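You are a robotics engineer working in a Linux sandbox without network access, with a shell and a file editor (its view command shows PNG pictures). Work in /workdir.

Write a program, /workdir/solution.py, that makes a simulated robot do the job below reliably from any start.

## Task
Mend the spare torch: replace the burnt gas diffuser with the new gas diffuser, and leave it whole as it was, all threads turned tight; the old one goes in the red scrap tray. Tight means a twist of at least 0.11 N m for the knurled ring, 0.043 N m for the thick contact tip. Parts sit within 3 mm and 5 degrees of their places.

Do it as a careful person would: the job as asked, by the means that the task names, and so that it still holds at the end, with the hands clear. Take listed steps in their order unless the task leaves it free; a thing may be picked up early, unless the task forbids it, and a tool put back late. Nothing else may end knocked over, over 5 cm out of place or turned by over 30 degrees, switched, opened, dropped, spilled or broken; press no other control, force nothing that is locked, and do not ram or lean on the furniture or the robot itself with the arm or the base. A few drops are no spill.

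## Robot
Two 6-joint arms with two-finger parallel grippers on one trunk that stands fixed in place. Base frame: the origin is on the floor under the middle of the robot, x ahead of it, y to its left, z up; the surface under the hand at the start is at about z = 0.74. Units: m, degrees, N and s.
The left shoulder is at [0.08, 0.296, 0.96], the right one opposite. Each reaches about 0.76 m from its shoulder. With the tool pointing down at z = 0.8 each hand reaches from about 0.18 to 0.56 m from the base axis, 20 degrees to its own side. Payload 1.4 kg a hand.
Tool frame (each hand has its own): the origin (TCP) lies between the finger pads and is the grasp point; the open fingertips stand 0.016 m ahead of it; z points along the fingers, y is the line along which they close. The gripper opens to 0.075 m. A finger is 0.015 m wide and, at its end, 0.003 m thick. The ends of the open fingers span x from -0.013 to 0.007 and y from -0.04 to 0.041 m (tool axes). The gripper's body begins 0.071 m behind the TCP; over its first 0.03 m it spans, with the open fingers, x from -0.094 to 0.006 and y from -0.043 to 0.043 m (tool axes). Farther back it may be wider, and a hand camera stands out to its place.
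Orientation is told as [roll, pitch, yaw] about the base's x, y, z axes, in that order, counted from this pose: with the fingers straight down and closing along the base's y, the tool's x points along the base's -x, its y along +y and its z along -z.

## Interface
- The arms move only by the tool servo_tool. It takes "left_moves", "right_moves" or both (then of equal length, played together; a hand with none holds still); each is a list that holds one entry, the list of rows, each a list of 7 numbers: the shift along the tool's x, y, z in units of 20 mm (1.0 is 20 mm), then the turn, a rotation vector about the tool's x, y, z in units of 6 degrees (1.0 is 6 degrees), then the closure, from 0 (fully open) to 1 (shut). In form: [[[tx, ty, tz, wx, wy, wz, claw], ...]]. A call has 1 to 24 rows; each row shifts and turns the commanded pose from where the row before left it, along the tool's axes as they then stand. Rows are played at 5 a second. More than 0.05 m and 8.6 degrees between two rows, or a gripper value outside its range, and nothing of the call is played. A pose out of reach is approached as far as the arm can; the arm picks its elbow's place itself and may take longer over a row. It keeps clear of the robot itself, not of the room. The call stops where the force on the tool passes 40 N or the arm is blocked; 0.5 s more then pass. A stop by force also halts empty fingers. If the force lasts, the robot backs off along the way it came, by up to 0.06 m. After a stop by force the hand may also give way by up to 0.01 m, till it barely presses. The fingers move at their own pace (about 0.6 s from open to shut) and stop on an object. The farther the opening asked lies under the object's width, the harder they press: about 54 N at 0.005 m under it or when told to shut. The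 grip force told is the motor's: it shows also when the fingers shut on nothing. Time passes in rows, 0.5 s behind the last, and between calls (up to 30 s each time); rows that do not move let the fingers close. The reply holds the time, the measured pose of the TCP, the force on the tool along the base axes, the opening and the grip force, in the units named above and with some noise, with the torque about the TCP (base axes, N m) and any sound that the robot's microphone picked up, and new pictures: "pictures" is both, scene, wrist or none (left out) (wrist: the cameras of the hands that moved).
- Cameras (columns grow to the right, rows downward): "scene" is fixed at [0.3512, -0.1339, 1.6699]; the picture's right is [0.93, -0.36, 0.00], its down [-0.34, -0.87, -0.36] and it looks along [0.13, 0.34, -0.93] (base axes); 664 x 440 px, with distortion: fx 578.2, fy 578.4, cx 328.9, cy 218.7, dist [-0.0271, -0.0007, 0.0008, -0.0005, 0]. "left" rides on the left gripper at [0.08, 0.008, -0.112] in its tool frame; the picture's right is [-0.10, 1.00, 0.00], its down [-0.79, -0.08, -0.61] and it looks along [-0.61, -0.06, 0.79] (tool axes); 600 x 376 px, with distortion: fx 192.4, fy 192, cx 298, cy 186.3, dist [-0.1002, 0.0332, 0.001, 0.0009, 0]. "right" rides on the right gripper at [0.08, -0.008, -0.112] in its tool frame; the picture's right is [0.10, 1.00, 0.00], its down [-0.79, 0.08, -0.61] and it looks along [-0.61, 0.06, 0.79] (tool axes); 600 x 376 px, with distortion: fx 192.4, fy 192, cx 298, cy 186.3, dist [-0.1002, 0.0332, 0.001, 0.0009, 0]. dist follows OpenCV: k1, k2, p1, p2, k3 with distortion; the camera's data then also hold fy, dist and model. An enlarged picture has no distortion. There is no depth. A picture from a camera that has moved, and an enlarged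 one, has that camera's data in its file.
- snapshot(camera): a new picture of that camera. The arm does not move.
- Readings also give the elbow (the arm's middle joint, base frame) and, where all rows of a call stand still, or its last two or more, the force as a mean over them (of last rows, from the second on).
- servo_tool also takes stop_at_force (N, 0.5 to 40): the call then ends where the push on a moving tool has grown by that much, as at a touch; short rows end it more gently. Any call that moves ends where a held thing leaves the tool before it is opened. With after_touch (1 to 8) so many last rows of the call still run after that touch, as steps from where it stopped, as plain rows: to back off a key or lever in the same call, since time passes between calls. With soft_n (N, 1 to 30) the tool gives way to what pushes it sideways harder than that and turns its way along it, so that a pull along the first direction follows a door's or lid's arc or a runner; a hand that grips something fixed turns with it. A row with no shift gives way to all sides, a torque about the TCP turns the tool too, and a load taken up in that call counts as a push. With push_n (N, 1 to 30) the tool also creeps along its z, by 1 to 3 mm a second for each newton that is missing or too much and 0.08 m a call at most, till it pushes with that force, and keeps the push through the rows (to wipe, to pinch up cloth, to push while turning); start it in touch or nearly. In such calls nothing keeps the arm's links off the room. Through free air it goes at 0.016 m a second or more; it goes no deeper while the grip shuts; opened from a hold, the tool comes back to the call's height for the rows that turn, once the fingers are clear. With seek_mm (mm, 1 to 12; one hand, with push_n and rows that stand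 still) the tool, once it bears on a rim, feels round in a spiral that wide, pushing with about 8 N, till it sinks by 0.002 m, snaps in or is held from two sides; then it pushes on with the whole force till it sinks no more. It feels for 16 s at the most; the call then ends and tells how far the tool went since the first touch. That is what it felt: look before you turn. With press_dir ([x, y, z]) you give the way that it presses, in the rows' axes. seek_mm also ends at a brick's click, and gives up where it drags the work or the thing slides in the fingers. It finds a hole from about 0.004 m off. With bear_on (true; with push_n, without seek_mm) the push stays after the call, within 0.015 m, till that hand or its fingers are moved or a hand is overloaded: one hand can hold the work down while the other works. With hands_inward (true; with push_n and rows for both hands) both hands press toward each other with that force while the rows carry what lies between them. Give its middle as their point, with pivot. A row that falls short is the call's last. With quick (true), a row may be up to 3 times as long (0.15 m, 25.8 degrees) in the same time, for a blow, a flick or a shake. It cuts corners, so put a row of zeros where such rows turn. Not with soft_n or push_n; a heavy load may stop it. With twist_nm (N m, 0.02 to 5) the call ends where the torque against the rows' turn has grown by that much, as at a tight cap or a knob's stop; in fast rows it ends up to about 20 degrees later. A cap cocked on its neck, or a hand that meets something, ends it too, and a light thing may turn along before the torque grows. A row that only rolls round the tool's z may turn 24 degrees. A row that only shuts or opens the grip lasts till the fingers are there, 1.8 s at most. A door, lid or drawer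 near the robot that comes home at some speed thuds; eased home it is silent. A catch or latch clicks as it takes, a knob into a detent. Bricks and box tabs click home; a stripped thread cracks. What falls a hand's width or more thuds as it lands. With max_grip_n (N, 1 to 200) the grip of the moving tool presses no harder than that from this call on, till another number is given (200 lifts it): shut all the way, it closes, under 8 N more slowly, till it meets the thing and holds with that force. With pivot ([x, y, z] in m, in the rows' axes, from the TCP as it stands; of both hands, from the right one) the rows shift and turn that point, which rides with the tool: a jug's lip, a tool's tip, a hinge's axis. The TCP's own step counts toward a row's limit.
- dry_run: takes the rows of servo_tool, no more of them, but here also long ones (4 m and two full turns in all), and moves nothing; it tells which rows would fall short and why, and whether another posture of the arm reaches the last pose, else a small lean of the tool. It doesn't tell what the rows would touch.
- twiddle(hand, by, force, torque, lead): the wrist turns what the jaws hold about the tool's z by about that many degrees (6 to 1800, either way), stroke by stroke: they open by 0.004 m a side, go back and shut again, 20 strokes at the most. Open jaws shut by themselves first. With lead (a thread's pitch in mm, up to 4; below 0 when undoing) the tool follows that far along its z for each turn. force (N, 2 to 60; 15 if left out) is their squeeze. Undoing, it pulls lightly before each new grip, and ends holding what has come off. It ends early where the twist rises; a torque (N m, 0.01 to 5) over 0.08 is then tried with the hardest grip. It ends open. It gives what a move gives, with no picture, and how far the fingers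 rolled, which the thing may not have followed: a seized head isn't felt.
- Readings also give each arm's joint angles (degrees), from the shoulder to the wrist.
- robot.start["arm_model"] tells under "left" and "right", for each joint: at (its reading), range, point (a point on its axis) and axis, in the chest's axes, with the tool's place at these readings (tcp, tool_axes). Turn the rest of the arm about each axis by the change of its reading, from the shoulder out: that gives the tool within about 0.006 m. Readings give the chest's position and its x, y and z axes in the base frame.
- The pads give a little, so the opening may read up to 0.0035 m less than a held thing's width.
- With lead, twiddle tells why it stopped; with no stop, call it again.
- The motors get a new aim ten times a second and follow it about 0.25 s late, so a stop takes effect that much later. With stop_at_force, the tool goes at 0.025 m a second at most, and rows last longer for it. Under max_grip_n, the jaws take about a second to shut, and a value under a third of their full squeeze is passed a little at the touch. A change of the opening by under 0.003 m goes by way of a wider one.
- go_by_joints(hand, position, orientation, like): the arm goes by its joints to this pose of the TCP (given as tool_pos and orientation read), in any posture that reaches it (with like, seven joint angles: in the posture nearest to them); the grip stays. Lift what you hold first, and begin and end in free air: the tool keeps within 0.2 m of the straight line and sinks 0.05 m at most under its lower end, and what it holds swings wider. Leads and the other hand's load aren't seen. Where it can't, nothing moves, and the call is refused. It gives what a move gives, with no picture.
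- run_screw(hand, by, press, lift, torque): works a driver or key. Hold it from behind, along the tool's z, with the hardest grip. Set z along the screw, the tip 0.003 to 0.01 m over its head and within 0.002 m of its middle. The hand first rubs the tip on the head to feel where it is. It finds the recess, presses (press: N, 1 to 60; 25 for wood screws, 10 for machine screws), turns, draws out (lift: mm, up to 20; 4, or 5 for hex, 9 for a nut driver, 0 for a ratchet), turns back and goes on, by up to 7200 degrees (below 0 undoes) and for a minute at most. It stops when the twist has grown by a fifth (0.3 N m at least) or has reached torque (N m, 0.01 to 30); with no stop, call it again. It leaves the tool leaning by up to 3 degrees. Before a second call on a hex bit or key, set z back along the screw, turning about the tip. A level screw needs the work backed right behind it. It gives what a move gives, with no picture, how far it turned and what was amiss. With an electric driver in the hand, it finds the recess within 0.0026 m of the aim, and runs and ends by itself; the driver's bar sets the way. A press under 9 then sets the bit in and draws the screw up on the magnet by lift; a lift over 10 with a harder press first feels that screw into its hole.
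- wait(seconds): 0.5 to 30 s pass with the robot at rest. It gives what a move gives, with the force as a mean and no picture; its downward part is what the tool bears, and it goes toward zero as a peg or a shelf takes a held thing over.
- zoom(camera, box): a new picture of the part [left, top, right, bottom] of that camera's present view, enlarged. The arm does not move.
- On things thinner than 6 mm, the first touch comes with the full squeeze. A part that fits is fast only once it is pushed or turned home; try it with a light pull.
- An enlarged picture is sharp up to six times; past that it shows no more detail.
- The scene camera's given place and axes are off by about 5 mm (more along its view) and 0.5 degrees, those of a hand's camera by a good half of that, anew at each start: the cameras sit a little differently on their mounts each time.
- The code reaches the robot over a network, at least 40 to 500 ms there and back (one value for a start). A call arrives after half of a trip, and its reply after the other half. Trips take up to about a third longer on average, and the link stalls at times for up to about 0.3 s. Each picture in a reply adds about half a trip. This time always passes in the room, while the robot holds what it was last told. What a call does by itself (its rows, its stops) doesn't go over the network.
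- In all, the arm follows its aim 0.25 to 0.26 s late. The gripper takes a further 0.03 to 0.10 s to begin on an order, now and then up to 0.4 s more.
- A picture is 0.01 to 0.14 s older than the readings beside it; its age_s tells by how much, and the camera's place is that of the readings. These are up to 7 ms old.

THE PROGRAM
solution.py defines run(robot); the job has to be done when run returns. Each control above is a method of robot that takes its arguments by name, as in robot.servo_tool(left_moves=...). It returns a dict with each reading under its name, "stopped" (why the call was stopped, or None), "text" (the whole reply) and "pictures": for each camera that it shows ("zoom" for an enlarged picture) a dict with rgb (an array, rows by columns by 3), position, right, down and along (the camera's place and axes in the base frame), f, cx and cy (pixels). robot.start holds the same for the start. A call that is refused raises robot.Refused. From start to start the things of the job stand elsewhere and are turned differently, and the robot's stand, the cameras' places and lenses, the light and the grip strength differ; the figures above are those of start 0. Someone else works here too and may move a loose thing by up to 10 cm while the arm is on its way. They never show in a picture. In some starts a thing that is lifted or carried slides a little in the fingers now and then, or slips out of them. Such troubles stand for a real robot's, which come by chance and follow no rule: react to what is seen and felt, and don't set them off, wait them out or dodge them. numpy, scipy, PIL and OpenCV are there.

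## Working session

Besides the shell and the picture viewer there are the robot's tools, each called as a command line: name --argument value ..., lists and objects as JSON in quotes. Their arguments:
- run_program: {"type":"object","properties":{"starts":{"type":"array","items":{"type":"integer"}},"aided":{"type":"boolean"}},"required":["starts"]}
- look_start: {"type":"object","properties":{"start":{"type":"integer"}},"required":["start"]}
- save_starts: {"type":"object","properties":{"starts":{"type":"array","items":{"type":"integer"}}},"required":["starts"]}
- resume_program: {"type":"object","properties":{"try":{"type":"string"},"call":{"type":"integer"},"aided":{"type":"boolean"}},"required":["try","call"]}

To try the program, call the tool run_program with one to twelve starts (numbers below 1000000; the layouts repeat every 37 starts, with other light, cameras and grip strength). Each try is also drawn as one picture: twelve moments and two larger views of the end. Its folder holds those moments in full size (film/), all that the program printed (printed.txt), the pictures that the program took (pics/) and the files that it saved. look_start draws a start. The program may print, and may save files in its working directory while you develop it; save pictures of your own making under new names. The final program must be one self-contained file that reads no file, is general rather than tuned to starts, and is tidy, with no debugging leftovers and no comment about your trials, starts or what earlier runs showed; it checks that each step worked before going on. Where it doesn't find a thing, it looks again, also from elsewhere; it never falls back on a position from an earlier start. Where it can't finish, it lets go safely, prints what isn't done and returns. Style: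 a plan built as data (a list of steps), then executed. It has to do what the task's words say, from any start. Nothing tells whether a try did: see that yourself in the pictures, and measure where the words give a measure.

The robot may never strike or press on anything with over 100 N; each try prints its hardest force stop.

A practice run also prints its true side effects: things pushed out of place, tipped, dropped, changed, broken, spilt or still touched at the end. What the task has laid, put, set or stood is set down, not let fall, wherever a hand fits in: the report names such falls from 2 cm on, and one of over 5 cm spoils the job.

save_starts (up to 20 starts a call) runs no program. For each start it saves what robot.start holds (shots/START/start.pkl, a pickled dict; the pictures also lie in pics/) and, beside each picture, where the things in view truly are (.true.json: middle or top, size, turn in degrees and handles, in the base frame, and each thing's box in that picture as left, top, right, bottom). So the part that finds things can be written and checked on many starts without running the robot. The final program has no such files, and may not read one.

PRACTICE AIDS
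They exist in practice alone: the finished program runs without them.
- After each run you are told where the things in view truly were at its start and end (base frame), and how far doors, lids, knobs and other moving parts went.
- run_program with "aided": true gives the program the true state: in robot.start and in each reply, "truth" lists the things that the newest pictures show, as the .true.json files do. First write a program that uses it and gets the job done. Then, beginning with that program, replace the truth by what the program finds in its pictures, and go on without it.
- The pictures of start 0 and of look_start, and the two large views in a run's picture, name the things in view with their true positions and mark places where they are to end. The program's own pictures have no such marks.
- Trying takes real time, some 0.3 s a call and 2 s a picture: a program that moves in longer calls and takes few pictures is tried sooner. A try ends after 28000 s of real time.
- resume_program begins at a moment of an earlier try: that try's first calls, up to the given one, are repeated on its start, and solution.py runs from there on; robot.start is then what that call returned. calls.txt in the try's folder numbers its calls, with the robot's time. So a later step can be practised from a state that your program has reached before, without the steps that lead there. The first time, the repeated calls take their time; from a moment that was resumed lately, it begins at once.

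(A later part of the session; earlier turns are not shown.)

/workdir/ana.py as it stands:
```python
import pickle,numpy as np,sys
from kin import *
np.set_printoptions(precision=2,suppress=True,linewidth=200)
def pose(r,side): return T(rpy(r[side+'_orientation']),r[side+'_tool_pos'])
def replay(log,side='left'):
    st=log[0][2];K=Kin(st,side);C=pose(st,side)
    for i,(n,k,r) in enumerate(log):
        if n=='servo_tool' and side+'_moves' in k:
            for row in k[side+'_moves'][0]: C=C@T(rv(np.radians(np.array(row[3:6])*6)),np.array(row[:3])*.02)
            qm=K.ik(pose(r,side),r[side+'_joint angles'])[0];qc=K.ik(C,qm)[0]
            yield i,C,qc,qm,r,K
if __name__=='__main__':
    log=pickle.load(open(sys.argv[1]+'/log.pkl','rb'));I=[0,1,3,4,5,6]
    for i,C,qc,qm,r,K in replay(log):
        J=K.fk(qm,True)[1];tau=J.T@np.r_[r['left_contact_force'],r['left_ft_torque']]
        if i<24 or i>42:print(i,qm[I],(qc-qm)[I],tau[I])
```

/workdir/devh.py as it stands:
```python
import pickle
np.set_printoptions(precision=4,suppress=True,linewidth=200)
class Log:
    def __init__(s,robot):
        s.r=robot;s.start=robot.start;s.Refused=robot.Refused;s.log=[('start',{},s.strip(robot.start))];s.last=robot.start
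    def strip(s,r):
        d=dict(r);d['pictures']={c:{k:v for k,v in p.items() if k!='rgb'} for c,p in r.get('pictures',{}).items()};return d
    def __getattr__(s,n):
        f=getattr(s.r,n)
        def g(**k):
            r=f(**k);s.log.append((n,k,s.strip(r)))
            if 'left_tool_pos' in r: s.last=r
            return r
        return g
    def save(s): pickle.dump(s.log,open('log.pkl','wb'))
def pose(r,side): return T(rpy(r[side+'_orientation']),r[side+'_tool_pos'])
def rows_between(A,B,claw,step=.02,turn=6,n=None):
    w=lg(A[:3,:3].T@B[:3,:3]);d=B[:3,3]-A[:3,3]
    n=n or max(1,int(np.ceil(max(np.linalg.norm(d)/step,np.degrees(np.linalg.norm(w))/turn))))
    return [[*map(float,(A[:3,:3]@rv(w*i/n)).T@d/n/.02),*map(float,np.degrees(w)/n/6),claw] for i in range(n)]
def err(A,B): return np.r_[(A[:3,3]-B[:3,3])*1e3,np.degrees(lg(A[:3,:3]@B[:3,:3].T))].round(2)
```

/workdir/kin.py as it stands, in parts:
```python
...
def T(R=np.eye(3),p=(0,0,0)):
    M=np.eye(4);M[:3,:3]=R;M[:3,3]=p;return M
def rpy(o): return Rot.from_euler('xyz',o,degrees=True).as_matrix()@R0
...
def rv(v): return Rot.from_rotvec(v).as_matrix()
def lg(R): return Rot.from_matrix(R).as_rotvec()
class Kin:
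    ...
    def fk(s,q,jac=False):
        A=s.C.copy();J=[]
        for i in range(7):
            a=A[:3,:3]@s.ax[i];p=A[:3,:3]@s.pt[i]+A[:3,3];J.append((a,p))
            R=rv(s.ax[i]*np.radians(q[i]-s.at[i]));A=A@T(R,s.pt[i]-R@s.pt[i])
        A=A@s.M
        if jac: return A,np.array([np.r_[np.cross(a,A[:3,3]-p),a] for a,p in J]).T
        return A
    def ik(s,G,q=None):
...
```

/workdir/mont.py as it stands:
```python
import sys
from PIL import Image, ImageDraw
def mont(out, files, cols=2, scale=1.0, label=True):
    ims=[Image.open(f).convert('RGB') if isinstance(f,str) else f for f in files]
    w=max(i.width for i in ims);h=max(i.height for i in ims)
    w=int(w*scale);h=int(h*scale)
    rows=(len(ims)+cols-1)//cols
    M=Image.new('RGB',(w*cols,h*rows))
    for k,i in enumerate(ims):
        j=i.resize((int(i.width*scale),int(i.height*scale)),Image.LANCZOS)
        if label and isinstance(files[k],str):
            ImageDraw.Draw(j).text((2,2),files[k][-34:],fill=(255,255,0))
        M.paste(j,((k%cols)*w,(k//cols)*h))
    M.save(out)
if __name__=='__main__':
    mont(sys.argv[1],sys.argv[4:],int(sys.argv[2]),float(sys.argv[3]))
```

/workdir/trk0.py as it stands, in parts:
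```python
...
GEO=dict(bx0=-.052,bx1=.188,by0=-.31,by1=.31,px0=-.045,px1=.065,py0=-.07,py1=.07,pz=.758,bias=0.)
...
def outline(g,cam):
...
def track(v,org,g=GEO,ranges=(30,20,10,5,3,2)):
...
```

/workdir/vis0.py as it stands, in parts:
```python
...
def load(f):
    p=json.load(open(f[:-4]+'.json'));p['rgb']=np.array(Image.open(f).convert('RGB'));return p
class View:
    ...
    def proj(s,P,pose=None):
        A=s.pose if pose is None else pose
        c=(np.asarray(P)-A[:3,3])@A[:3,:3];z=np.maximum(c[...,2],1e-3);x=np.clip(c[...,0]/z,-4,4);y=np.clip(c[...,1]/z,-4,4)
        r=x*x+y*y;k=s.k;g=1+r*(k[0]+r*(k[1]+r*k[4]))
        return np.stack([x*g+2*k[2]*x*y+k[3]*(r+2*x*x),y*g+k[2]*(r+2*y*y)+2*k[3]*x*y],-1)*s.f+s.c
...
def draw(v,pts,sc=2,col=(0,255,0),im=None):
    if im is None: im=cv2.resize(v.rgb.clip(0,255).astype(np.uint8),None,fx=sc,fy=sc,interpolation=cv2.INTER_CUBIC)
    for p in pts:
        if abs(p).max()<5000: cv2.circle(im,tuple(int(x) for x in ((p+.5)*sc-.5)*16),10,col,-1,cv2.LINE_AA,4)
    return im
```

```bash
cd /workdir
cat > e3.py <<'E'
def run(robot):
    robot=Log(robot)
    out=open('dbg.txt','w')
    try: main(robot,lambda *a:print(*a,file=out))
    finally: robot.save();out.close()
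I=[0,1,3,4,5,6]
def main(robot,P):
    K=Kin(robot.start,'left')
    r=robot.go_by_joints(hand='right',position=[.25,-.4,1.0],orientation=[0,0,0])
    o=[t for t in robot.start['truth'] if t['name']=='copper nozzle'][0]['centre']
    G=T(rpy([0,-10.4,0]),[.40,.25,.95])
    r=robot.go_by_joints(hand='left',position=[.40,.25,.95],orientation=[0,-10.4,0])
    S={'C':G,'qc':K.ik(G)[0],'q':K.ik(pose(r,'left'),r['left_joint angles'])[0]}
    hi=np.array([.3,1.7,0,1.2,1.2,1.,.75]);lo=-hi.copy();tau=np.array([.06,.06,0,.06,.12,.25,.35])
    def play(qs,claw=0,**k):
        rows=[]
        for q in qs:
            B=K.fk(q);rows+=rows_between(S['C'],B,claw,step=.049,turn=8.5);S['C']=B
        for i in range(0,len(rows),24): r=robot.servo_tool(left_moves=[rows[i:i+24]],**k)
        S['qc']=qs[-1];S['q']=K.ik(pose(r,'left'),r['left_joint angles'])[0]
        return r
    def move(G,claw=0):
        A=K.fk(S['q']);w=lg(G[:3,:3]@A[:3,:3].T);d=G[:3,3]-A[:3,3]
        n=max(1,int(np.ceil(max(np.linalg.norm(d)/.025,np.degrees(np.linalg.norm(w))/7))))
        q=S['q'];q00=q;qs=[];off=S['qc']-q
        for i in range(1,n+1):
            q1=K.ik(T(rv(w*i/n)@A[:3,:3],A[:3,3]+d*i/n),q)[0];v=q1-q;q=q1
            off=np.where(v>.03,hi,np.where(v<-.03,lo,off));qs.append(q+off+(tau*v/.2*.5 if n>2 else 0))
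        r=play(qs+[q+off]*3,claw);res=S['qc']-S['q']
        hi[v>.03]=res[v>.03];lo[v<-.03]=res[v<-.03]
        P(len(robot.log)-1,r['time_s'],err(pose(r,'left'),G)[:3],'want',(q-q00)[I].round(2),'err',(S['q']-q)[I].round(2),'res',res[I].round(2),r['stopped'])
    rng=np.random.default_rng(1)
    L=[(0,0,.915,0,-10.4,y) for y in(0,40,80,20,-40,-80,-120,-60)]+[(0,0,.93,r_,p,y) for r_,p,y in((20,-10,0),(-20,-10,0),(0,-35,0),(0,-30,-60),(0,-30,50))]
    L+=[(0,.15,.92,0,-10,0),(0,.15,.80,0,-10,0),(0,.2,.80,0,-10,-50),(0,.2,.80,0,-10,50),(.06,.2,.82,0,-20,0),(-.1,.1,.82,0,-10,0),(-.1,-.1,.80,0,-10,-20),(-.1,-.15,.80,0,-30,-20),(0,-.12,.82,0,-30,-30),(-.1,0,1.0,0,-30,-10),(-.03,.2,.93,0,-10,0)]
    for x,y,z,a,b,c in L:
        G=T(rpy([a,b,c]),[o[0]+x,o[1]+y,z])
        if K.ik(G,S['q'])[1]>1e-3: P('skip');continue
        for i in range(4): move(G)
        robot.zoom(camera='left',box=[70,0,530,288])
    for i in range(4):
        r=robot.wait(seconds=.5);P(r['left_tool_pos'],r['left_joint angles']);robot.zoom(camera='left',box=[70,0,530,288])
    for c in(0,.3,.6,.8,1):
        r=play([S['qc']]*4,c);P(c,r['left_gripper_width']);robot.zoom(camera='left',box=[215,130,385,236])
E
cat kin.py devh.py e3.py > solution.py
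```

```text
(no output)
```

run_program --starts '[0,1,4]' --aided true

```text
start 0: the program ran to its end; ended at 194 s after 140 calls; force stops 0; side effects: none; picture: runs/005_start0/film.png
truly, at the start (base frame, m): new gas diffuser middle [0.417, 0.049, 0.761], turned 120.0 degrees; thick contact tip middle [0.452, 0.2, 0.852], turned -90.0 degrees; copper nozzle middle [0.452, 0.2, 0.831], turned -90.0 degrees; scrap top [0.52, 0.057, 0.754], turned 3.0 degrees; spare torch neck middle [0.505, 0.2, 0.795], turned -90.0 degrees; torch parts board middle [0.52, 0.2, 0.751], turned -90.0 degrees; red scrap tray middle [0.52, 0.057, 0.762], turned 3.0 degrees
truly, at the end (base frame, m): new gas diffuser middle [0.417, 0.049, 0.761], turned 120.0 degrees; thick contact tip middle [0.452, 0.2, 0.852], turned -90.0 degrees; copper nozzle middle [0.453, 0.199, 0.832], turned -90.0 degrees; scrap top [0.52, 0.057, 0.754], turned 3.0 degrees; spare torch neck middle [0.505, 0.2, 0.795], turned -90.0 degrees; torch parts board middle [0.52, 0.2, 0.751], turned -90.0 degrees; red scrap tray middle [0.52, 0.057, 0.762], turned 3.0 degrees

start 1: the program ran to its end; ended at 189 s after 135 calls; force stops 0; side effects: none; picture: runs/005_start1/film.png
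truly, at the start (base frame, m): new gas diffuser middle [0.379, 0.052, 0.751], turned 153.0 degrees; thick contact tip middle [0.452, 0.1, 0.852], turned -90.0 degrees; copper nozzle middle [0.452, 0.1, 0.831], turned -90.0 degrees; scrap top [0.46, -0.135, 0.754], turned -90.0 degrees; spare torch neck middle [0.505, 0.1, 0.795], turned -90.0 degrees; red scrap tray middle [0.46, -0.135, 0.762], turned -90.0 degrees; torch parts board middle [0.52, 0.1, 0.751], turned -90.0 degrees
truly, at the end (base frame, m): new gas diffuser middle [0.379, 0.052, 0.751], turned 153.0 degrees; copper nozzle middle [0.453, 0.098, 0.832], turned -90.0 degrees; scrap top [0.46, -0.135, 0.754], turned -90.0 degrees; spare torch neck middle [0.505, 0.1, 0.795], turned -90.0 degrees; torch parts board middle [0.52, 0.1, 0.751], turned -90.0 degrees; red scrap tray middle [0.46, -0.135, 0.762], turned -90.0 degrees

start 4: the program ran to its end; ended at 180 s after 135 calls; force stops 0; side effects: none; picture: runs/005_start4/film.png
truly, at the start (base frame, m): new gas diffuser middle [0.49, -0.057, 0.761], turned -125.0 degrees; thick contact tip middle [0.502, 0.15, 0.852], turned -90.0 degrees; copper nozzle middle [0.502, 0.15, 0.831], turned -90.0 degrees; scrap top [0.391, 0.004, 0.749], turned 23.0 degrees; red scrap tray middle [0.39, 0.004, 0.758], turned 23.0 degrees; spare torch neck middle [0.555, 0.15, 0.795], turned -90.0 degrees; torch parts board middle [0.57, 0.15, 0.751], turned -90.0 degrees
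truly, at the end (base frame, m): new gas diffuser middle [0.49, -0.057, 0.761], turned -125.0 degrees; thick contact tip middle [0.497, 0.143, 0.852], turned -84.0 degrees; copper nozzle middle [0.498, 0.141, 0.832], turned -83.0 degrees; scrap top [0.388, -0.007, 0.749], turned 13.0 degrees; spare torch neck middle [0.549, 0.149, 0.795], turned -84.0 degrees; torch parts board middle [0.57, 0.15, 0.751], turned -90.0 degrees; red scrap tray middle [0.388, -0.008, 0.758], turned 13.0 degrees; torch leaflet middle [0.828, 0.15, 0.873], turned -92.0 degrees
```

```bash
cd /workdir; sed -n '1,16p;57,64p;97,200p' runs/005_start0/dbg.txt | tr -s ' '
```

```text
3 4.5 [ 3.3 -0.2 -4.1] want [ 5.61 15.27 -14.08 -4.39 1.96 4.46] err [-0.03 1.13 -0.8 -0.08 0.18 0.18] res [ 0.33 0.57 -0.4 -1.12 0.82 0.57] None
4 6.0 [-0.9 -0.4 -1.5] want [ 0.03 -1.13 0.8 0.08 -0.18 -0.18] err [ 0.02 0.44 -0.34 0.48 -0.12 0.14] res [ 0.31 -2.14 1.54 0.72 -0.88 -0.89] None
5 7.4 [-1.9 0.8 0.5] want [-0.02 -0.44 0.33 -0.48 0.12 -0.14] err [ 0.04 -0.13 0.08 0.41 0.24 0.15] res [ 0.27 -2.02 1.45 -1.54 0.58 -1.05] None
6 8.8 [ 1.3 1.5 -0.2] want [-0.04 0.13 -0.08 -0.42 -0.24 -0.15] err [-0.26 -0. 0.05 -0.27 -0.08 -0.17] res [-0.04 0.58 -0.45 -1.26 -0.8 -0.87] None
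8 11.6 [ 1.4 -4.5 -0.7] want [-0.78 -0.05 -0.13 4.18 5.87 38.89] err [ 0.44 0.06 0.08 -0.48 -0.12 1.36] res [-0.47 0.52 -0.53 1.2 0.7 -0.79] None
9 13.1 [-0.1 1.1 0.3] want [-0.44 -0.06 -0.08 0.48 0.12 -1.36] err [-0.21 -0.11 0.11 -0. -0.13 0.09] res [-0.26 -1.9 -0.56 1.2 0.83 -0.96] None
10 14.5 [-0.8 -0.4 -0.7] want [ 0.21 0.11 -0.11 0. 0.13 -0.09] err [ 0.1 0.08 0.04 0.09 0.03 -0.07] res [ 0.21 0.5 -0.6 1.11 0.8 -0.89] None
11 15.9 [1.9 0.3 1.1] want [-0.1 -0.08 -0.04 -0.09 -0.03 0.07] err [-0.12 -0.19 0.04 -0.44 -0.07 -0.11] res [-0.14 -1.71 -0.65 -0.82 -0.73 -0.68] None
13 18.7 [-0.8 -1.2 -0.1] want [-0.26 0.2 -0.16 7.33 2.19 40.23] err [ 0.23 -0. 0.02 0.17 0.09 0.46] res [-0.37 0.5 -0.67 1.03 0.71 -1.14] None
14 20.1 [ 0.4 -1.5 -0.3] want [-0.23 0. -0.02 -0.17 -0.09 -0.46] err [ 0.16 -0.02 0.1 -0.28 -0.09 0.02] res [-0.3 0.52 -0.77 -0.54 -0.63 -0.91] None
15 21.6 [-0.5 -0.5 1. ] want [-0.16 0.02 -0.1 0.28 0.09 -0.02] err [ 0.12 -0. -0.23 0.3 0.1 -0.16] res [-0.42 0.52 -0.42 0.73 0.7 -0.75] None
16 23.0 [-2. 0.1 -1.7] want [-0.13 0.01 0.23 -0.3 -0.1 0.16] err [-0. -0.03 0.44 -0.08 -0.11 -0.34] res [-0.42 0.55 1.02 -0.46 -0.52 -0.81] None
18 26.4 [-3.1 4.2 -0.5] want [ 0.85 0.05 -0.27 -9.27 -4.6 -59.29] err [-0.22 -0.04 0.17 0.58 0.22 -1.82] res [ 0.43 0.59 -0.59 -1.04 -0.74 0.91] None
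19 27.9 [-0.3 2.3 -0.4] want [ 0.22 0.04 -0.17 -0.58 -0.22 1.82] err [-0.21 0. 0.09 -0.08 -0.16 -1.78] res [ 0.64 0.5 -0.51 -0.96 -0.59 0.97] None
20 29.3 [-1. -1.8 -0.6] want [ 0.21 -0. -0.09 0.08 0.16 1.78] err [ 0.32 -0.05 0.21 -0.11 0.09 0.02] res [ 0.33 0.55 -0.73 0.83 0.61 0.95] None
21 30.7 [-0.3 -0.1 -0.5] want [-0.32 0.05 -0.21 0.11 -0.09 -0.02] err [-0. 0.04 0.06 -0. -0.04 0.11] res [-0.42 0.46 -0.79 0.84 -0.55 0.85] None
73 109.0 [-2.2 -0.6 -1.4] want [ -0.08 8.37 15.46 -23.72 -0. -0.08] err [-0. -0.18 0.68 -0.4 -0.04 0.29] res [ 0.25 0.84 0.53 -0.92 0.68 0.73] None
74 110.5 [-2.5 -0.8 -1.2] want [ 0. 0.18 -0.68 0.4 0.04 -0.29] err [ 0.03 -0.18 0.64 -0.25 -0.02 0.32] res [ 0.22 1.03 -1.1 1.34 0.63 0.83] None
75 111.9 [ 0.3 -0.5 1.7] want [-0.03 0.18 -0.63 0.25 0.02 -0.32] err [ 0.06 -0.22 -0.07 0.18 0.05 0.36] res [ 0.16 1.25 -1.03 1.16 0.58 0.47] None
76 113.3 [-0.2 -0.6 0. ] want [-0.06 0.22 0.07 -0.18 -0.05 -0.36] err [-0.05 0.06 -0.1 0.17 -0.24 0.25] res [ 0.02 1.19 0.63 -1.09 -0.36 0.22] None
78 116.5 [ 1.8 -2.1 0.7] want [ -5.44 1.43 -2.7 6.42 -7.4 -55.48] err [ 0.56 -0.09 -0. -0.12 0.44 -0.6 ] res [-0.54 1.27 -1.03 1.28 -0.81 0.82] None
79 118.0 [-0.1 -0.5 -0.2] want [-0.56 0.09 0. 0.12 -0.44 0.6 ] err [ 0.19 0.03 0.03 -0.03 0.33 0.19] res [-0.74 1.25 -1.05 1.31 -1.14 0.84] None
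80 119.4 [0. 0.1 0.1] want [-0.19 -0.03 -0.03 0.03 -0.33 -0.19] err [-0.04 0.07 -0.15 0.13 -0.03 0.25] res [-0.7 1.18 -0.91 1.18 -1.11 0.57] None
81 120.8 [ 1.8 -2.2 1.1] want [ 0.04 -0.07 0.14 -0.13 0.03 -0.25] err [ 0.26 -0.07 -0.17 -0.01 -0.2 0.2 ] res [-0.01 -1.64 0.8 -1.08 -0.91 0.37] None
[0.4212, 0.3995, 0.927] [-14.8, 24.0, 0.0, 86.5, 60.2, 87.4, -14.7]
[0.4211, 0.3993, 0.927] [-14.8, 24.0, 0.0, 86.5, 60.2, 87.4, -14.7]
[0.4211, 0.3992, 0.927] [-14.8, 24.0, 0.0, 86.6, 60.2, 87.4, -14.7]
[0.421, 0.3991, 0.927] [-14.8, 24.0, 0.0, 86.6, 60.2, 87.4, -14.7]
0 0.0749
0.3 0.053
0.6 0.03
0.8 0.0148
1 0.0
```

```bash
cd /workdir
sed -i 's/^GEO=.*/GEO=dict(bx0=-.052,bx1=.188,by0=-.31,by1=.31,px0=-.0445,px1=.0647,py0=-.0697,py1=.0697,pz=.7618,bias=-.05)/' trk0.py
cat > cal0.py <<'E'
from trk0 import *
import glob,pickle
from scipy.optimize import least_squares
def entries(d):
    log=pickle.load(open(d+'/log.pkl','rb'));fs=[f for f in sorted(glob.glob(d+'/pics/*.png'),key=lambda f:int(f.split('/')[-1].split('_')[0])) if '/000_' not in f];out=[];last=log[0][2]
    for n,k,r in log[1:]:
        if 'left_tool_pos' in r: last=r
        if r['pictures']: out.append((fs[len(out)],k,last))
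    return log,out
def pose(r,side='left'): return T(rpy(r[side+'_orientation']),r[side+'_tool_pos'])
if __name__=='__main__':
  for d,org in(('runs/005_start0',(.452,.2)),('runs/005_start1',(.452,.1)),('runs/005_start4',(.502,.15))):
    log,E=entries(d);K=Kin(log[0][2],'left');D=[]
    for f,k,r in E:
        if k['box'][0]!=70: continue
        v=track(View(load(f)),org);M=np.linalg.inv(pose(r))@v.told
        D.append((K.ik(pose(r),r['left_joint angles'])[0],v.pose,M,v.fit[2].sum(),np.median(abs(v.fit[4]))))
    M=np.mean([x[2] for x in D],0);u,_,w=np.linalg.svd(M[:3,:3]);M[:3,:3]=u@w
    if d.endswith('0'): print(M.round(5).tolist())
    def grav(q):
        A,J=K.fk(q,True);com=A[:3,3]+A[:3,:3]@[-.044,0,-.13]
        return -(J[2]+np.cross(J[3:].T,com-A[:3,3])[:,2])
    def res(x,full=False):
        R=[]
        for q,C,*_ in D:
            A=T(rv(np.radians([x[20],x[21],0])),x[22:25]*1e-3)@K.fk(q+x[:7]+x[7:14]*grav(q))@T(rv(np.radians(x[17:20]))@M[:3,:3],M[:3,3]+x[14:17]*1e-3)
            p=np.linalg.inv(M)[:,3];R.append(np.r_[(C@p-A@p)[:3]*1e3,np.degrees(lg(C[:3,:3]@A[:3,:3].T))*4])
        if full: return np.array(R)/[1,1,1,4,4,4]
        return np.r_[np.ravel(R),x/np.r_[[3]*7,[3]*7,[4]*3,[.4]*3,.02,.02,.3,.3,.3]*.4]
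    s=least_squares(res,np.zeros(25),loss='soft_l1',f_scale=.7);x=s.x;sd=np.sqrt(np.diag(np.linalg.inv(s.jac.T@s.jac)))*.4
    print(d,'dq',x[:7],'sag',x[7:14],'\n mount',x[14:20],sd[14:20],'base',x[20:]);R=res(x,True);print(R.std(0))
    if d.endswith('0'): print(np.c_[R,[x[3:] for x in D]])
E
python3 cal0.py; P=runs/005_start0/pics; python3 mont.py tmp/a.png 3 1 $(ls $P/*zoom.png | tail -5) $(ls runs/005_start1/pics/*zoom.png | tail -5| head -1)
```

```text
[[-0.09629, -0.78773, -0.60845, 0.07998], [0.99535, -0.07641, -0.05859, 0.00737], [-0.00033, -0.61127, 0.79142, -0.1116], [0.0, 0.0, 0.0, 1.0]]
runs/005_start0 dq [-0.44  0.1  -0.   -0.17  1.62 -0.73  1.86] sag [-0.    0.06 -0.   -0.6   5.99  0.28 -0.  ] 
 mount [ 2.66 -1.8   0.71  0.05 -0.19  0.01] [0.24 0.87 0.48 0.04 0.04 0.39] base [-0.08 -0.    4.57  0.37 -0.16]
[0.35 1.05 0.68 0.36 0.12 0.16]
[[ -0.28  -0.5    0.24   0.16  -0.09  -0.07 276.     0.07]
 [ -0.6   -0.5   -0.84   0.03   0.14  -0.11 224.     0.04]
 [  0.13  -1.63   0.96   0.05   0.07  -0.04 208.     0.14]
 [ -0.29  -0.82   0.32   0.05  -0.15  -0.29 246.     0.05]
 [ -0.07   1.25  -0.02   0.25  -0.2    0.06 218.     0.05]
 [  0.29   0.52  -0.98   0.02  -0.03  -0.01 192.     0.15]
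 [ -0.51   0.32   0.55   0.17  -0.21   0.04 161.     0.06]
 [  0.18  -1.95   0.68   0.06  -0.12  -0.12 211.     0.07]
 [ -0.12   0.47  -0.47   0.02  -0.02   0.11 250.     0.05]
 [ -0.02   0.77   0.22   0.03  -0.18  -0.04 247.     0.07]
 [  0.44   1.29   0.49   0.04  -0.08   0.21 165.     0.04]
 [  0.16   1.    -0.11   0.2    0.01   0.07 167.     0.06]
 [ -0.17   1.19   0.74  -0.08  -0.02   0.12 171.     0.04]
 [  0.64  -0.01  -0.22  -0.36   0.01  -0.06 235.     0.1 ]
 [  0.5   -0.47   1.01  -0.16  -0.07  -0.01 147.     0.13]
 [  0.3   -0.59  -0.37  -0.23   0.05  -0.01 191.     0.1 ]
 [  0.26   3.43  -1.94  -1.26  -0.12  -0.07  82.     0.09]
 [  0.42  -0.81   0.56  -0.28   0.04   0.17  89.     0.04]
 [ -0.2    0.13   0.14  -0.    -0.06   0.3  219.     0.12]
 [  0.16   1.28   0.52   0.39  -0.4   -0.27 114.     0.06]
 [ -0.03  -0.31  -1.25   0.55  -0.02   0.46 119.     0.16]
 [ -0.69   1.09  -1.12   0.44  -0.09  -0.13 107.     0.07]
 [ -0.74  -0.75  -0.38   0.2   -0.34  -0.27 294.     0.07]
 [  0.24  -0.14  -0.13  -0.48   0.05   0.09 230.     0.08]
 [  0.16  -0.17  -0.12  -0.48   0.05   0.08 231.     0.09]
 [  0.2   -0.11  -0.11  -0.48   0.05   0.08 230.     0.08]
 [  0.14  -0.14  -0.12  -0.47   0.05   0.07 227.     0.08]
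 [  0.2   -0.11  -0.12  -0.48   0.06   0.05 231.     0.09]]
runs/005_start1 dq [-0.21  0.34 -0.   -0.77  0.39  0.69  1.69] sag [ 0.    0.73 -0.    0.51  3.56  1.73  0.01] 
 mount [-4.07 -1.13  2.31  0.18 -0.09 -0.01] [0.24 0.83 0.48 0.04 0.04 0.39] base [ 0.01 -0.13  0.01  0.1  -0.15]
[0.72 1.31 1.   0.26 0.13 0.13]
runs/005_start4 dq [-1.   -0.38  0.   -0.84  1.76 -1.9   6.27] sag [-0.    1.77  0.    2.78  9.26  0.75  0.01] 
 mount [ 0.14 -0.97 -3.22  0.27  0.11 -0.05] [0.28 0.87 0.71 0.05 0.05 0.39] base [-0.01  0.01  5.63  5.63  0.05]
[3.75 4.52 1.8  0.61 0.96 1.23]
```

View /workdir/tmp/a.png

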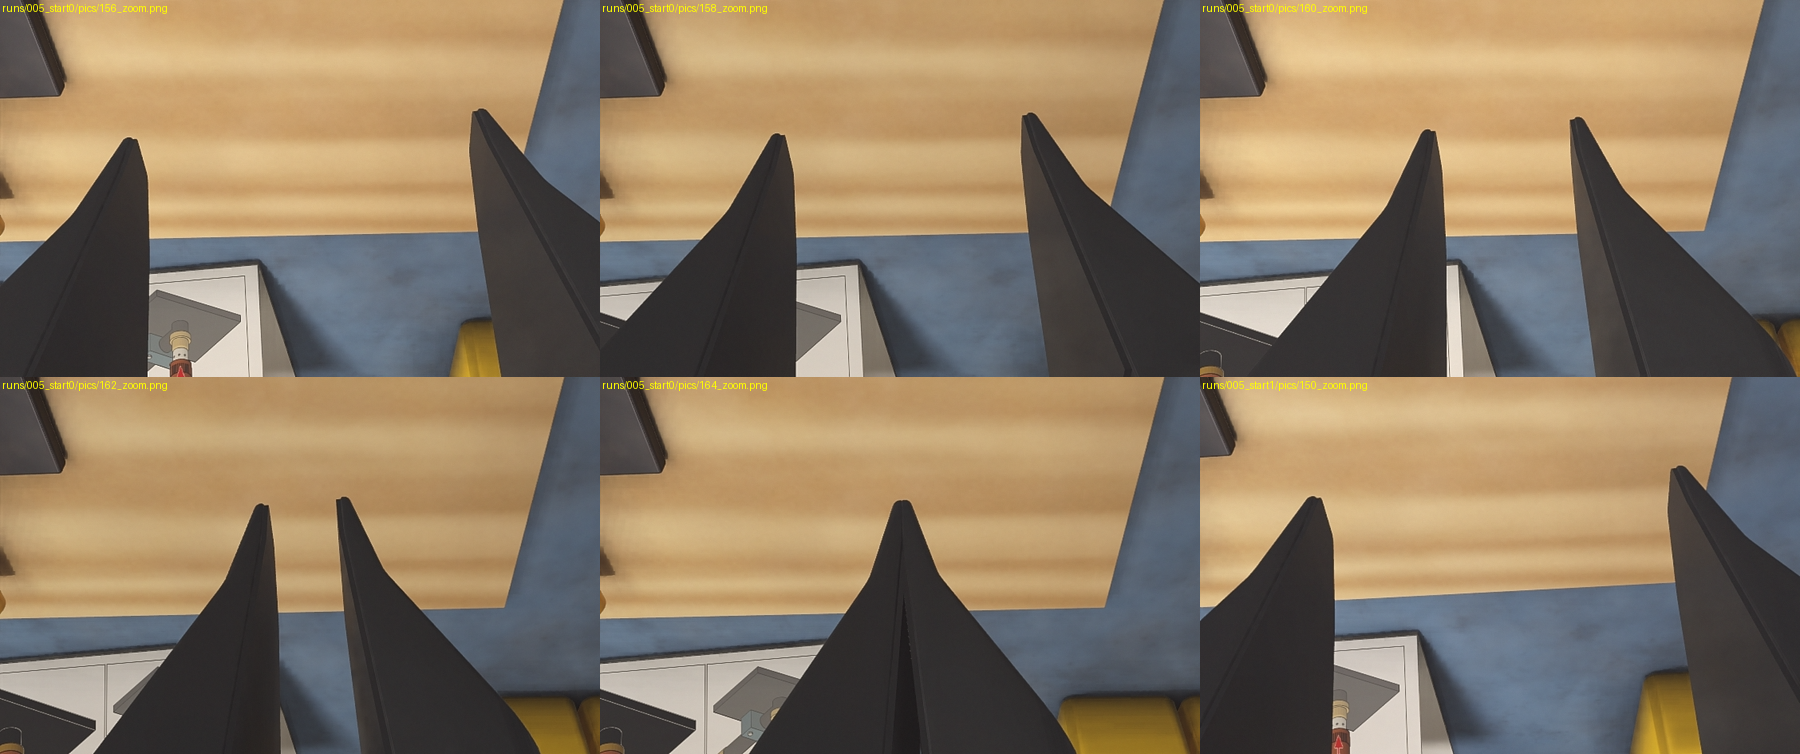

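```bash
cd /workdir; cat > e4.py <<'E'
def run(robot):
    robot=Log(robot)
    try: main(robot)
    finally: robot.save()
def main(robot):
    K=Kin(robot.start,'left')
    G=T(rpy([0,-10.4,0]),[.46,.37,.85])
    r=robot.go_by_joints(hand='left',position=[.46,.37,.85],orientation=[0,-10.4,0])
    S={'C':G};qc=K.ik(G)[0];out=[]
    def play(qs,tag):
        rows=[]
        for q in qs:
            B=K.fk(q);rows+=rows_between(S['C'],B,0,step=.049,turn=8.5);S['C']=B
        r=robot.servo_tool(left_moves=[rows])
        out.append((tag,qs[-1],K.ik(pose(r,'left'),r['left_joint angles'])[0],r['left_joint angles']))
    D=np.array([.4,1.6,0,1.3,1.3,.9,.8])
    e=np.array([1,1,0,-1,1,1,1])
    play([qc+e*D*2.5*(1-i/23)*(-1)**i*(.5 if i==0 else 1) for i in range(24)][4:],-1)
    for j in [0,1,3,4,5]:
        u=np.eye(7)[j];st=.06 if j==0 else .12
        for d in [D[j]*.5]+[st]*22+[-D[j]*1.4]+[-st]*22+[D[j]]:
            qc=qc+u*d;play([qc,qc],j)
    pickle.dump(out,open('out.pkl','wb'))
E
cat kin.py devh.py e4.py > solution.py; python3 -c "import matplotlib; print('mpl')"
```

```text
Traceback (most recent call last):
  File "<string>", line 1, in <module>
    import matplotlib; print('mpl')
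    ^^^^^^^^^^^^^^^^^
ModuleNotFoundError: No module named 'matplotlib'
```

run_program --starts '[0,1]' --aided true

```text
start 0: the program ran to its end; ended at 247 s after 237 calls; force stops 0; side effects: none; picture: runs/006_start0/film.png
truly, at the start (base frame, m): new gas diffuser middle [0.417, 0.049, 0.761], turned 120.0 degrees; thick contact tip middle [0.452, 0.2, 0.852], turned -90.0 degrees; copper nozzle middle [0.452, 0.2, 0.831], turned -90.0 degrees; scrap top [0.52, 0.057, 0.754], turned 3.0 degrees; spare torch neck middle [0.505, 0.2, 0.795], turned -90.0 degrees; torch parts board middle [0.52, 0.2, 0.751], turned -90.0 degrees; red scrap tray middle [0.52, 0.057, 0.762], turned 3.0 degrees
truly, at the end (base frame, m): new gas diffuser middle [0.417, 0.049, 0.761], turned 120.0 degrees; thick contact tip middle [0.452, 0.2, 0.852], turned -90.0 degrees; copper nozzle middle [0.452, 0.2, 0.831], turned -90.0 degrees; scrap top [0.52, 0.057, 0.754], turned 3.0 degrees; spare torch neck middle [0.505, 0.2, 0.795], turned -90.0 degrees; torch parts board middle [0.52, 0.2, 0.751], turned -90.0 degrees; red scrap tray middle [0.52, 0.057, 0.762], turned 3.0 degrees; torch leaflet middle [0.792, 0.152, 0.873], turned -84.0 degrees

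start 1: the program ran to its end; ended at 247 s after 237 calls; force stops 0; side effects: none; picture: runs/006_start1/film.png
truly, at the start (base frame, m): new gas diffuser middle [0.379, 0.052, 0.751], turned 153.0 degrees; thick contact tip middle [0.452, 0.1, 0.852], turned -90.0 degrees; copper nozzle middle [0.452, 0.1, 0.831], turned -90.0 degrees; scrap top [0.46, -0.135, 0.754], turned -90.0 degrees; spare torch neck middle [0.505, 0.1, 0.795], turned -90.0 degrees; red scrap tray middle [0.46, -0.135, 0.762], turned -90.0 degrees; torch parts board middle [0.52, 0.1, 0.751], turned -90.0 degrees
truly, at the end (base frame, m): new gas diffuser middle [0.379, 0.052, 0.751], turned 153.0 degrees; thick contact tip middle [0.452, 0.1, 0.852], turned -90.0 degrees; copper nozzle middle [0.452, 0.1, 0.831], turned -90.0 degrees; scrap top [0.46, -0.135, 0.754], turned -90.0 degrees; spare torch neck middle [0.505, 0.1, 0.795], turned -90.0 degrees; torch parts board middle [0.52, 0.1, 0.751], turned -90.0 degrees; red scrap tray middle [0.46, -0.135, 0.762], turned -90.0 degrees
```

```bash
cd /workdir; python3 - <<'E'
import pickle,numpy as np
np.set_printoptions(precision=2,suppress=True,linewidth=260)
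for s in(0,1):
    o=pickle.load(open(f'runs/006_start{s}/out.pkl','rb'))
    for j in[0,1,3,4,5]:
        a=np.array([(x[1][j],x[2][j],x[3][j]) for x in o if x[0]==j])
        print(s,j,'dq',' '.join(str(int(round(x*100))) for x in np.diff(a[:,1])),'| res',(a[:,0]-a[:,1])[[10,14,18,22,34,38,42,45]],(a[:,1]-a[:,2]).std().round(3))
E
```

```text
0 0 dq 3 0 2 3 0 2 1 6 3 9 2 15 1 16 1 2 4 2 16 1 1 14 -7 -6 -2 -1 -10 -1 0 -6 0 -1 0 -4 0 -1 -4 -3 -1 -1 -5 0 -7 -18 -1 3 | res [ 0.58  0.49  0.63  0.55 -0.28 -0.43 -0.59 -0.51] 0.031
0 1 dq 0 0 -3 10 1 -1 -1 40 0 3 27 11 -5 47 0 1 0 32 3 0 1 2 -13 2 -4 1 0 0 -5 1 -1 -8 0 2 0 2 -11 -43 1 -1 0 -37 -3 1 -11 8 | res [ 1.29  0.97  1.12  1.54 -1.77 -1.73 -1.85 -2.08] 0.043
0 3 dq 28 3 38 -1 11 8 6 33 -4 2 21 25 4 11 37 7 -2 38 36 3 2 8 -24 -49 2 -4 -3 -12 -20 -8 6 -62 10 -50 -4 -31 -4 -6 -7 5 -4 1 -5 -29 -7 4 | res [ 0.56  0.44  0.12  0.1  -0.92 -0.95 -1.38 -1.33] 0.055
0 4 dq 0 1 3 0 12 -3 0 2 -1 28 -1 1 69 -1 1 0 1 -2 43 0 3 55 -8 0 -8 2 -2 1 -23 2 0 -63 1 0 1 -5 1 -88 0 0 -2 1 2 -13 2 2 | res [ 1.17  0.97  1.45  0.93 -1.22 -0.79 -1.26 -1.53] 0.052
0 5 dq -1 0 11 -1 0 0 0 11 -2 42 -1 0 32 0 -1 40 0 0 41 0 0 41 -9 -12 0 0 -11 2 0 0 0 -41 -1 0 0 -51 0 -1 1 -62 0 -1 0 0 -50 10 | res [ 0.74  0.91  1.    0.66 -1.22 -1.18 -1.05 -0.91] 0.034
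1 0 dq 0 5 1 0 1 2 2 2 8 6 1 9 2 10 8 -1 1 9 2 10 7 7 -16 -2 -5 -4 -7 0 -4 0 -1 -1 -1 -2 -7 -2 -5 -7 -6 -11 -5 -7 -1 -14 0 8 | res [ 0.4   0.42  0.49  0.47 -0.32 -0.35 -0.31 -0.33] 0.034
1 1 dq 0 1 -2 9 -2 0 -1 14 1 1 8 17 24 0 -1 49 0 31 1 -1 1 36 -7 0 2 -7 -1 2 -8 1 -1 2 0 -12 1 -4 1 -38 -2 1 -1 -20 -18 1 -18 12 | res [ 1.68  1.66  1.36  1.48 -1.79 -1.87 -2.13 -2.15] 0.037
1 3 dq 1 1 3 27 3 34 38 31 -3 1 5 3 60 3 24 -11 7 5 3 45 4 12 -2 -20 -8 -8 -5 -12 -7 -71 -4 -5 -42 7 -7 -22 -2 -14 -8 -10 -24 5 -13 -37 5 6 | res [ 0.41  0.16  0.39  0.23 -1.13 -1.17 -1.27 -1.19] 0.057
1 4 dq 0 0 0 50 1 -1 -2 53 -1 0 1 52 0 -15 16 33 0 -4 45 -1 0 2 -12 0 0 0 -39 -2 1 0 -23 2 0 1 -12 8 -88 1 0 -2 -27 0 -14 -1 1 -2 | res [ 0.98  1.08  1.11  1.13 -1.28 -0.85 -1.04 -1.26] 0.043
1 5 dq 0 10 0 0 0 0 9 0 1 0 0 32 0 0 -1 32 -1 0 30 0 22 11 -9 -1 0 1 -10 -10 1 0 0 0 -11 0 0 1 0 -53 0 0 0 0 -41 0 -1 0 | res [ 1.04  1.2   1.38  1.24 -0.94 -0.91 -1.39 -1.34] 0.035
```

```bash
cd /workdir
cat > cal1.py <<'E'
from cal0 import *
from ana import replay
ALL=[]
for d,org in(('runs/005_start0',(.452,.2)),('runs/005_start1',(.452,.1)),('runs/005_start4',(.502,.15))):
    log,E=entries(d);K=Kin(log[0][2],'left');D=[]
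    C=T(rpy([0,-10.4,0]),[.40,.25,.95]);cm=[]
    for n,k,r in log[1:]:
        if n=='servo_tool':
            for row in k['left_moves'][0]: C=C@T(rv(np.radians(np.array(row[3:6])*6)),np.array(row[:3])*.02)
        if r['pictures']: cm.append(C)
    dq=np.zeros(7)
    if d.endswith('4'): dq[6]=6
    for (f,k,r),C in list(zip(E,cm))[:21 if d.endswith('4') else 99]:
        if k['box'][0]!=70: continue
        v=View(load(f));M=np.linalg.inv(pose(r))@v.told;q=K.ik(pose(r),r['left_joint angles'])[0]
        v.pose=K.fk(q+dq)@M
        track(v,org,ranges=(20,10,5,5,3,3,2,2))
        if not D: dq=K.ik(v.pose@np.linalg.inv(M),q)[0]-q
        D.append([q,v.pose,M,v.fit[2].sum(),np.median(abs(v.fit[4])),K.ik(C,q)[0],v.told,f])
    M=np.mean([x[2] for x in D],0);u,_,w=np.linalg.svd(M[:3,:3]);M[:3,:3]=u@w
    for x in D: x[0]=K.ik(x[6]@np.linalg.inv(M),x[0])[0]
    def grav(q):
        A,J=K.fk(q,True);com=A[:3,3]+A[:3,:3]@[-.03,0,-.12]
        return -(J[2]+np.cross(J[3:].T,com-A[:3,3])[:,2])
    def res(x,full=False):
        R=[]
        for q,C,_,_,_,qc,*_ in D:
            A=T(rv(np.radians([x[20],x[21],0])),x[22:25]*1e-3+[.45,.2,.85])@T(p=[-.45,-.2,-.85])@K.fk(q+x[:7]+x[7:14]*grav(q)-x[25:32]*(qc-q))@T(rv(np.radians(x[17:20]))@M[:3,:3],M[:3,3]+x[14:17]*1e-3)
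            p=np.linalg.inv(M)[:,3];R.append(np.r_[(C@p-A@p)[:3]*1e3,np.degrees(lg(C[:3,:3]@A[:3,:3].T))*4])
        if full: return np.array(R)/[1,1,1,4,4,4]
        return np.r_[np.ravel(R),x/np.r_[[3]*7,[8]*7,[4]*3,[.4]*3,1,1,3,3,3,[.3]*7]*.4]
    s=least_squares(res,np.zeros(32),loss='soft_l1',f_scale=.5);x=s.x;sd=np.sqrt(np.diag(np.linalg.inv(s.jac.T@s.jac)))*.4
    print(d,'dq',x[:7],'sag',x[7:14],'\n mount',x[14:20],sd[14:20],'base',x[20:25],'kappa',x[25:]);R=res(x,True);print(np.median(abs(R),0)*1.48)
    for r,x in zip(R,D):
        if abs(r[:3]).max()>.9: print('  ',r,x[3],x[4].round(2),x[7])
E
python3 cal1.py
```

```text
runs/005_start0 dq [-0.33  0.33  0.    0.27  1.4  -0.86  1.98] sag [ 0.    1.35 -0.   -1.01  4.42 12.43 -0.36] 
 mount [ 2.36 -2.23 -0.32 -0.    0.04  0.02] [0.27 0.88 0.8  0.04 0.04 0.39] base [-0.12 -1.04  7.05  2.77  5.57] kappa [0.3  0.06 0.   0.03 0.04 0.13 0.07]
[0.24 0.47 0.35 0.05 0.09 0.06]
   [-0.39  5.03 -1.85 -0.82 -0.15  0.03] 82 0.08 runs/005_start0/pics/104_zoom.png
   [-0.4  -3.15  0.35  0.15 -0.01  0.38] 119 0.15 runs/005_start0/pics/128_zoom.png
runs/005_start1 dq [-0.07  0.43  0.    0.15  0.22  0.33  1.88] sag [-0.    1.09 -0.   -0.51  3.76  7.61 -0.98] 
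 mount [-4.41 -0.52  2.77  0.13 -0.03 -0.02] [0.29 0.84 0.76 0.05 0.05 0.39] base [ 0.11 -1.    1.39  0.21  6.48] kappa [0.38 0.07 0.   0.05 0.06 0.18 0.08]
[0.31 0.59 0.34 0.04 0.09 0.05]
   [-0.26 -0.91  0.1  -0.04 -0.09 -0.13] 261 0.07 runs/005_start1/pics/008_zoom.png
   [-0.54 -0.93 -0.39 -0.   -0.2  -0.1 ] 209 0.03 runs/005_start1/pics/032_zoom.png
   [ 1.02  0.87  0.04 -0.06  0.03  0.04] 190 0.18 runs/005_start1/pics/038_zoom.png
   [-0.46 -1.15 -0.16 -0.    0.02 -0.1 ] 133 0.11 runs/005_start1/pics/086_zoom.png
   [-0.13  4.39 -2.15 -0.93 -0.11 -0.12] 70 0.11 runs/005_start1/pics/098_zoom.png
   [ 1.86  1.6  -2.45 -0.13 -0.29 -0.06] 81 0.05 runs/005_start1/pics/104_zoom.png
   [ 0.08 -3.51 -0.84 -0.01 -0.1   0.13] 110 0.1 runs/005_start1/pics/122_zoom.png
   [ 0.09  1.05  0.21 -0.01  0.03  0.11] 107 0.06 runs/005_start1/pics/128_zoom.png
runs/005_start4 dq [-0.79 -2.03 -0.    2.05  2.21 -2.31  6.59] sag [ 0.    4.04 -0.   -4.19 11.46  9.63  1.13] 
 mount [ 0.61 -1.67 -1.52  0.15  0.3  -0.02] [0.3  0.87 0.93 0.04 0.05 0.39] base [ 0.26 -0.98 13.5   7.4   1.96] kappa [0.34 0.06 0.   0.02 0.05 0.12 0.05]
[0.38 0.54 0.49 0.1  0.09 0.08]
   [-0.04 -1.03 -0.07  0.09  0.04  0.01] 168 0.03 runs/005_start4/pics/074_zoom.png
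   [ 0.19  5.07 -1.56 -0.8  -0.1  -0.05] 74 0.06 runs/005_start4/pics/098_zoom.png
   [-0.01 -1.13  0.24  0.   -0.11 -0.01] 86 0.04 runs/005_start4/pics/104_zoom.png
   [ 5.45  7.83  0.28 -0.96  0.18 -0.92] 105 0.22 runs/005_start4/pics/116_zoom.png
   [ 7.84  2.11  2.43 -0.25  0.84 -0.29] 84 0.11 runs/005_start4/pics/122_zoom.png
   [-0.57  1.17  2.31  0.22  0.44  1.01] 87 0.24 runs/005_start4/pics/128_zoom.png
```

```bash
cd /workdir
python3 - <<'E'
from trk0 import *
from mont import mont
ims=[]
for f,org in (('runs/005_start0/pics/104_zoom.png',(.452,.2)),('runs/005_start0/pics/128_zoom.png',(.452,.2)),('runs/005_start1/pics/038_zoom.png',(.452,.1)),('runs/005_start1/pics/086_zoom.png',(.452,.1))):
    v=track(View(load(f)),org,ranges=(20,10,5,5,3,3,2,2));tgt,n,ok,kind,r=v.fit
    im=draw(v,v.proj(outline(GEO,v.pose[:3,3]-np.r_[org,0])[0]+np.r_[org,0]),col=(255,0,255));im=draw(v,tgt[ok]+n[ok]*r[:,None]*8,im=im);ims.append(Image.fromarray(im))
mont('tmp/a.png',ims,2,.8)
E
```

```text
(no output)
```

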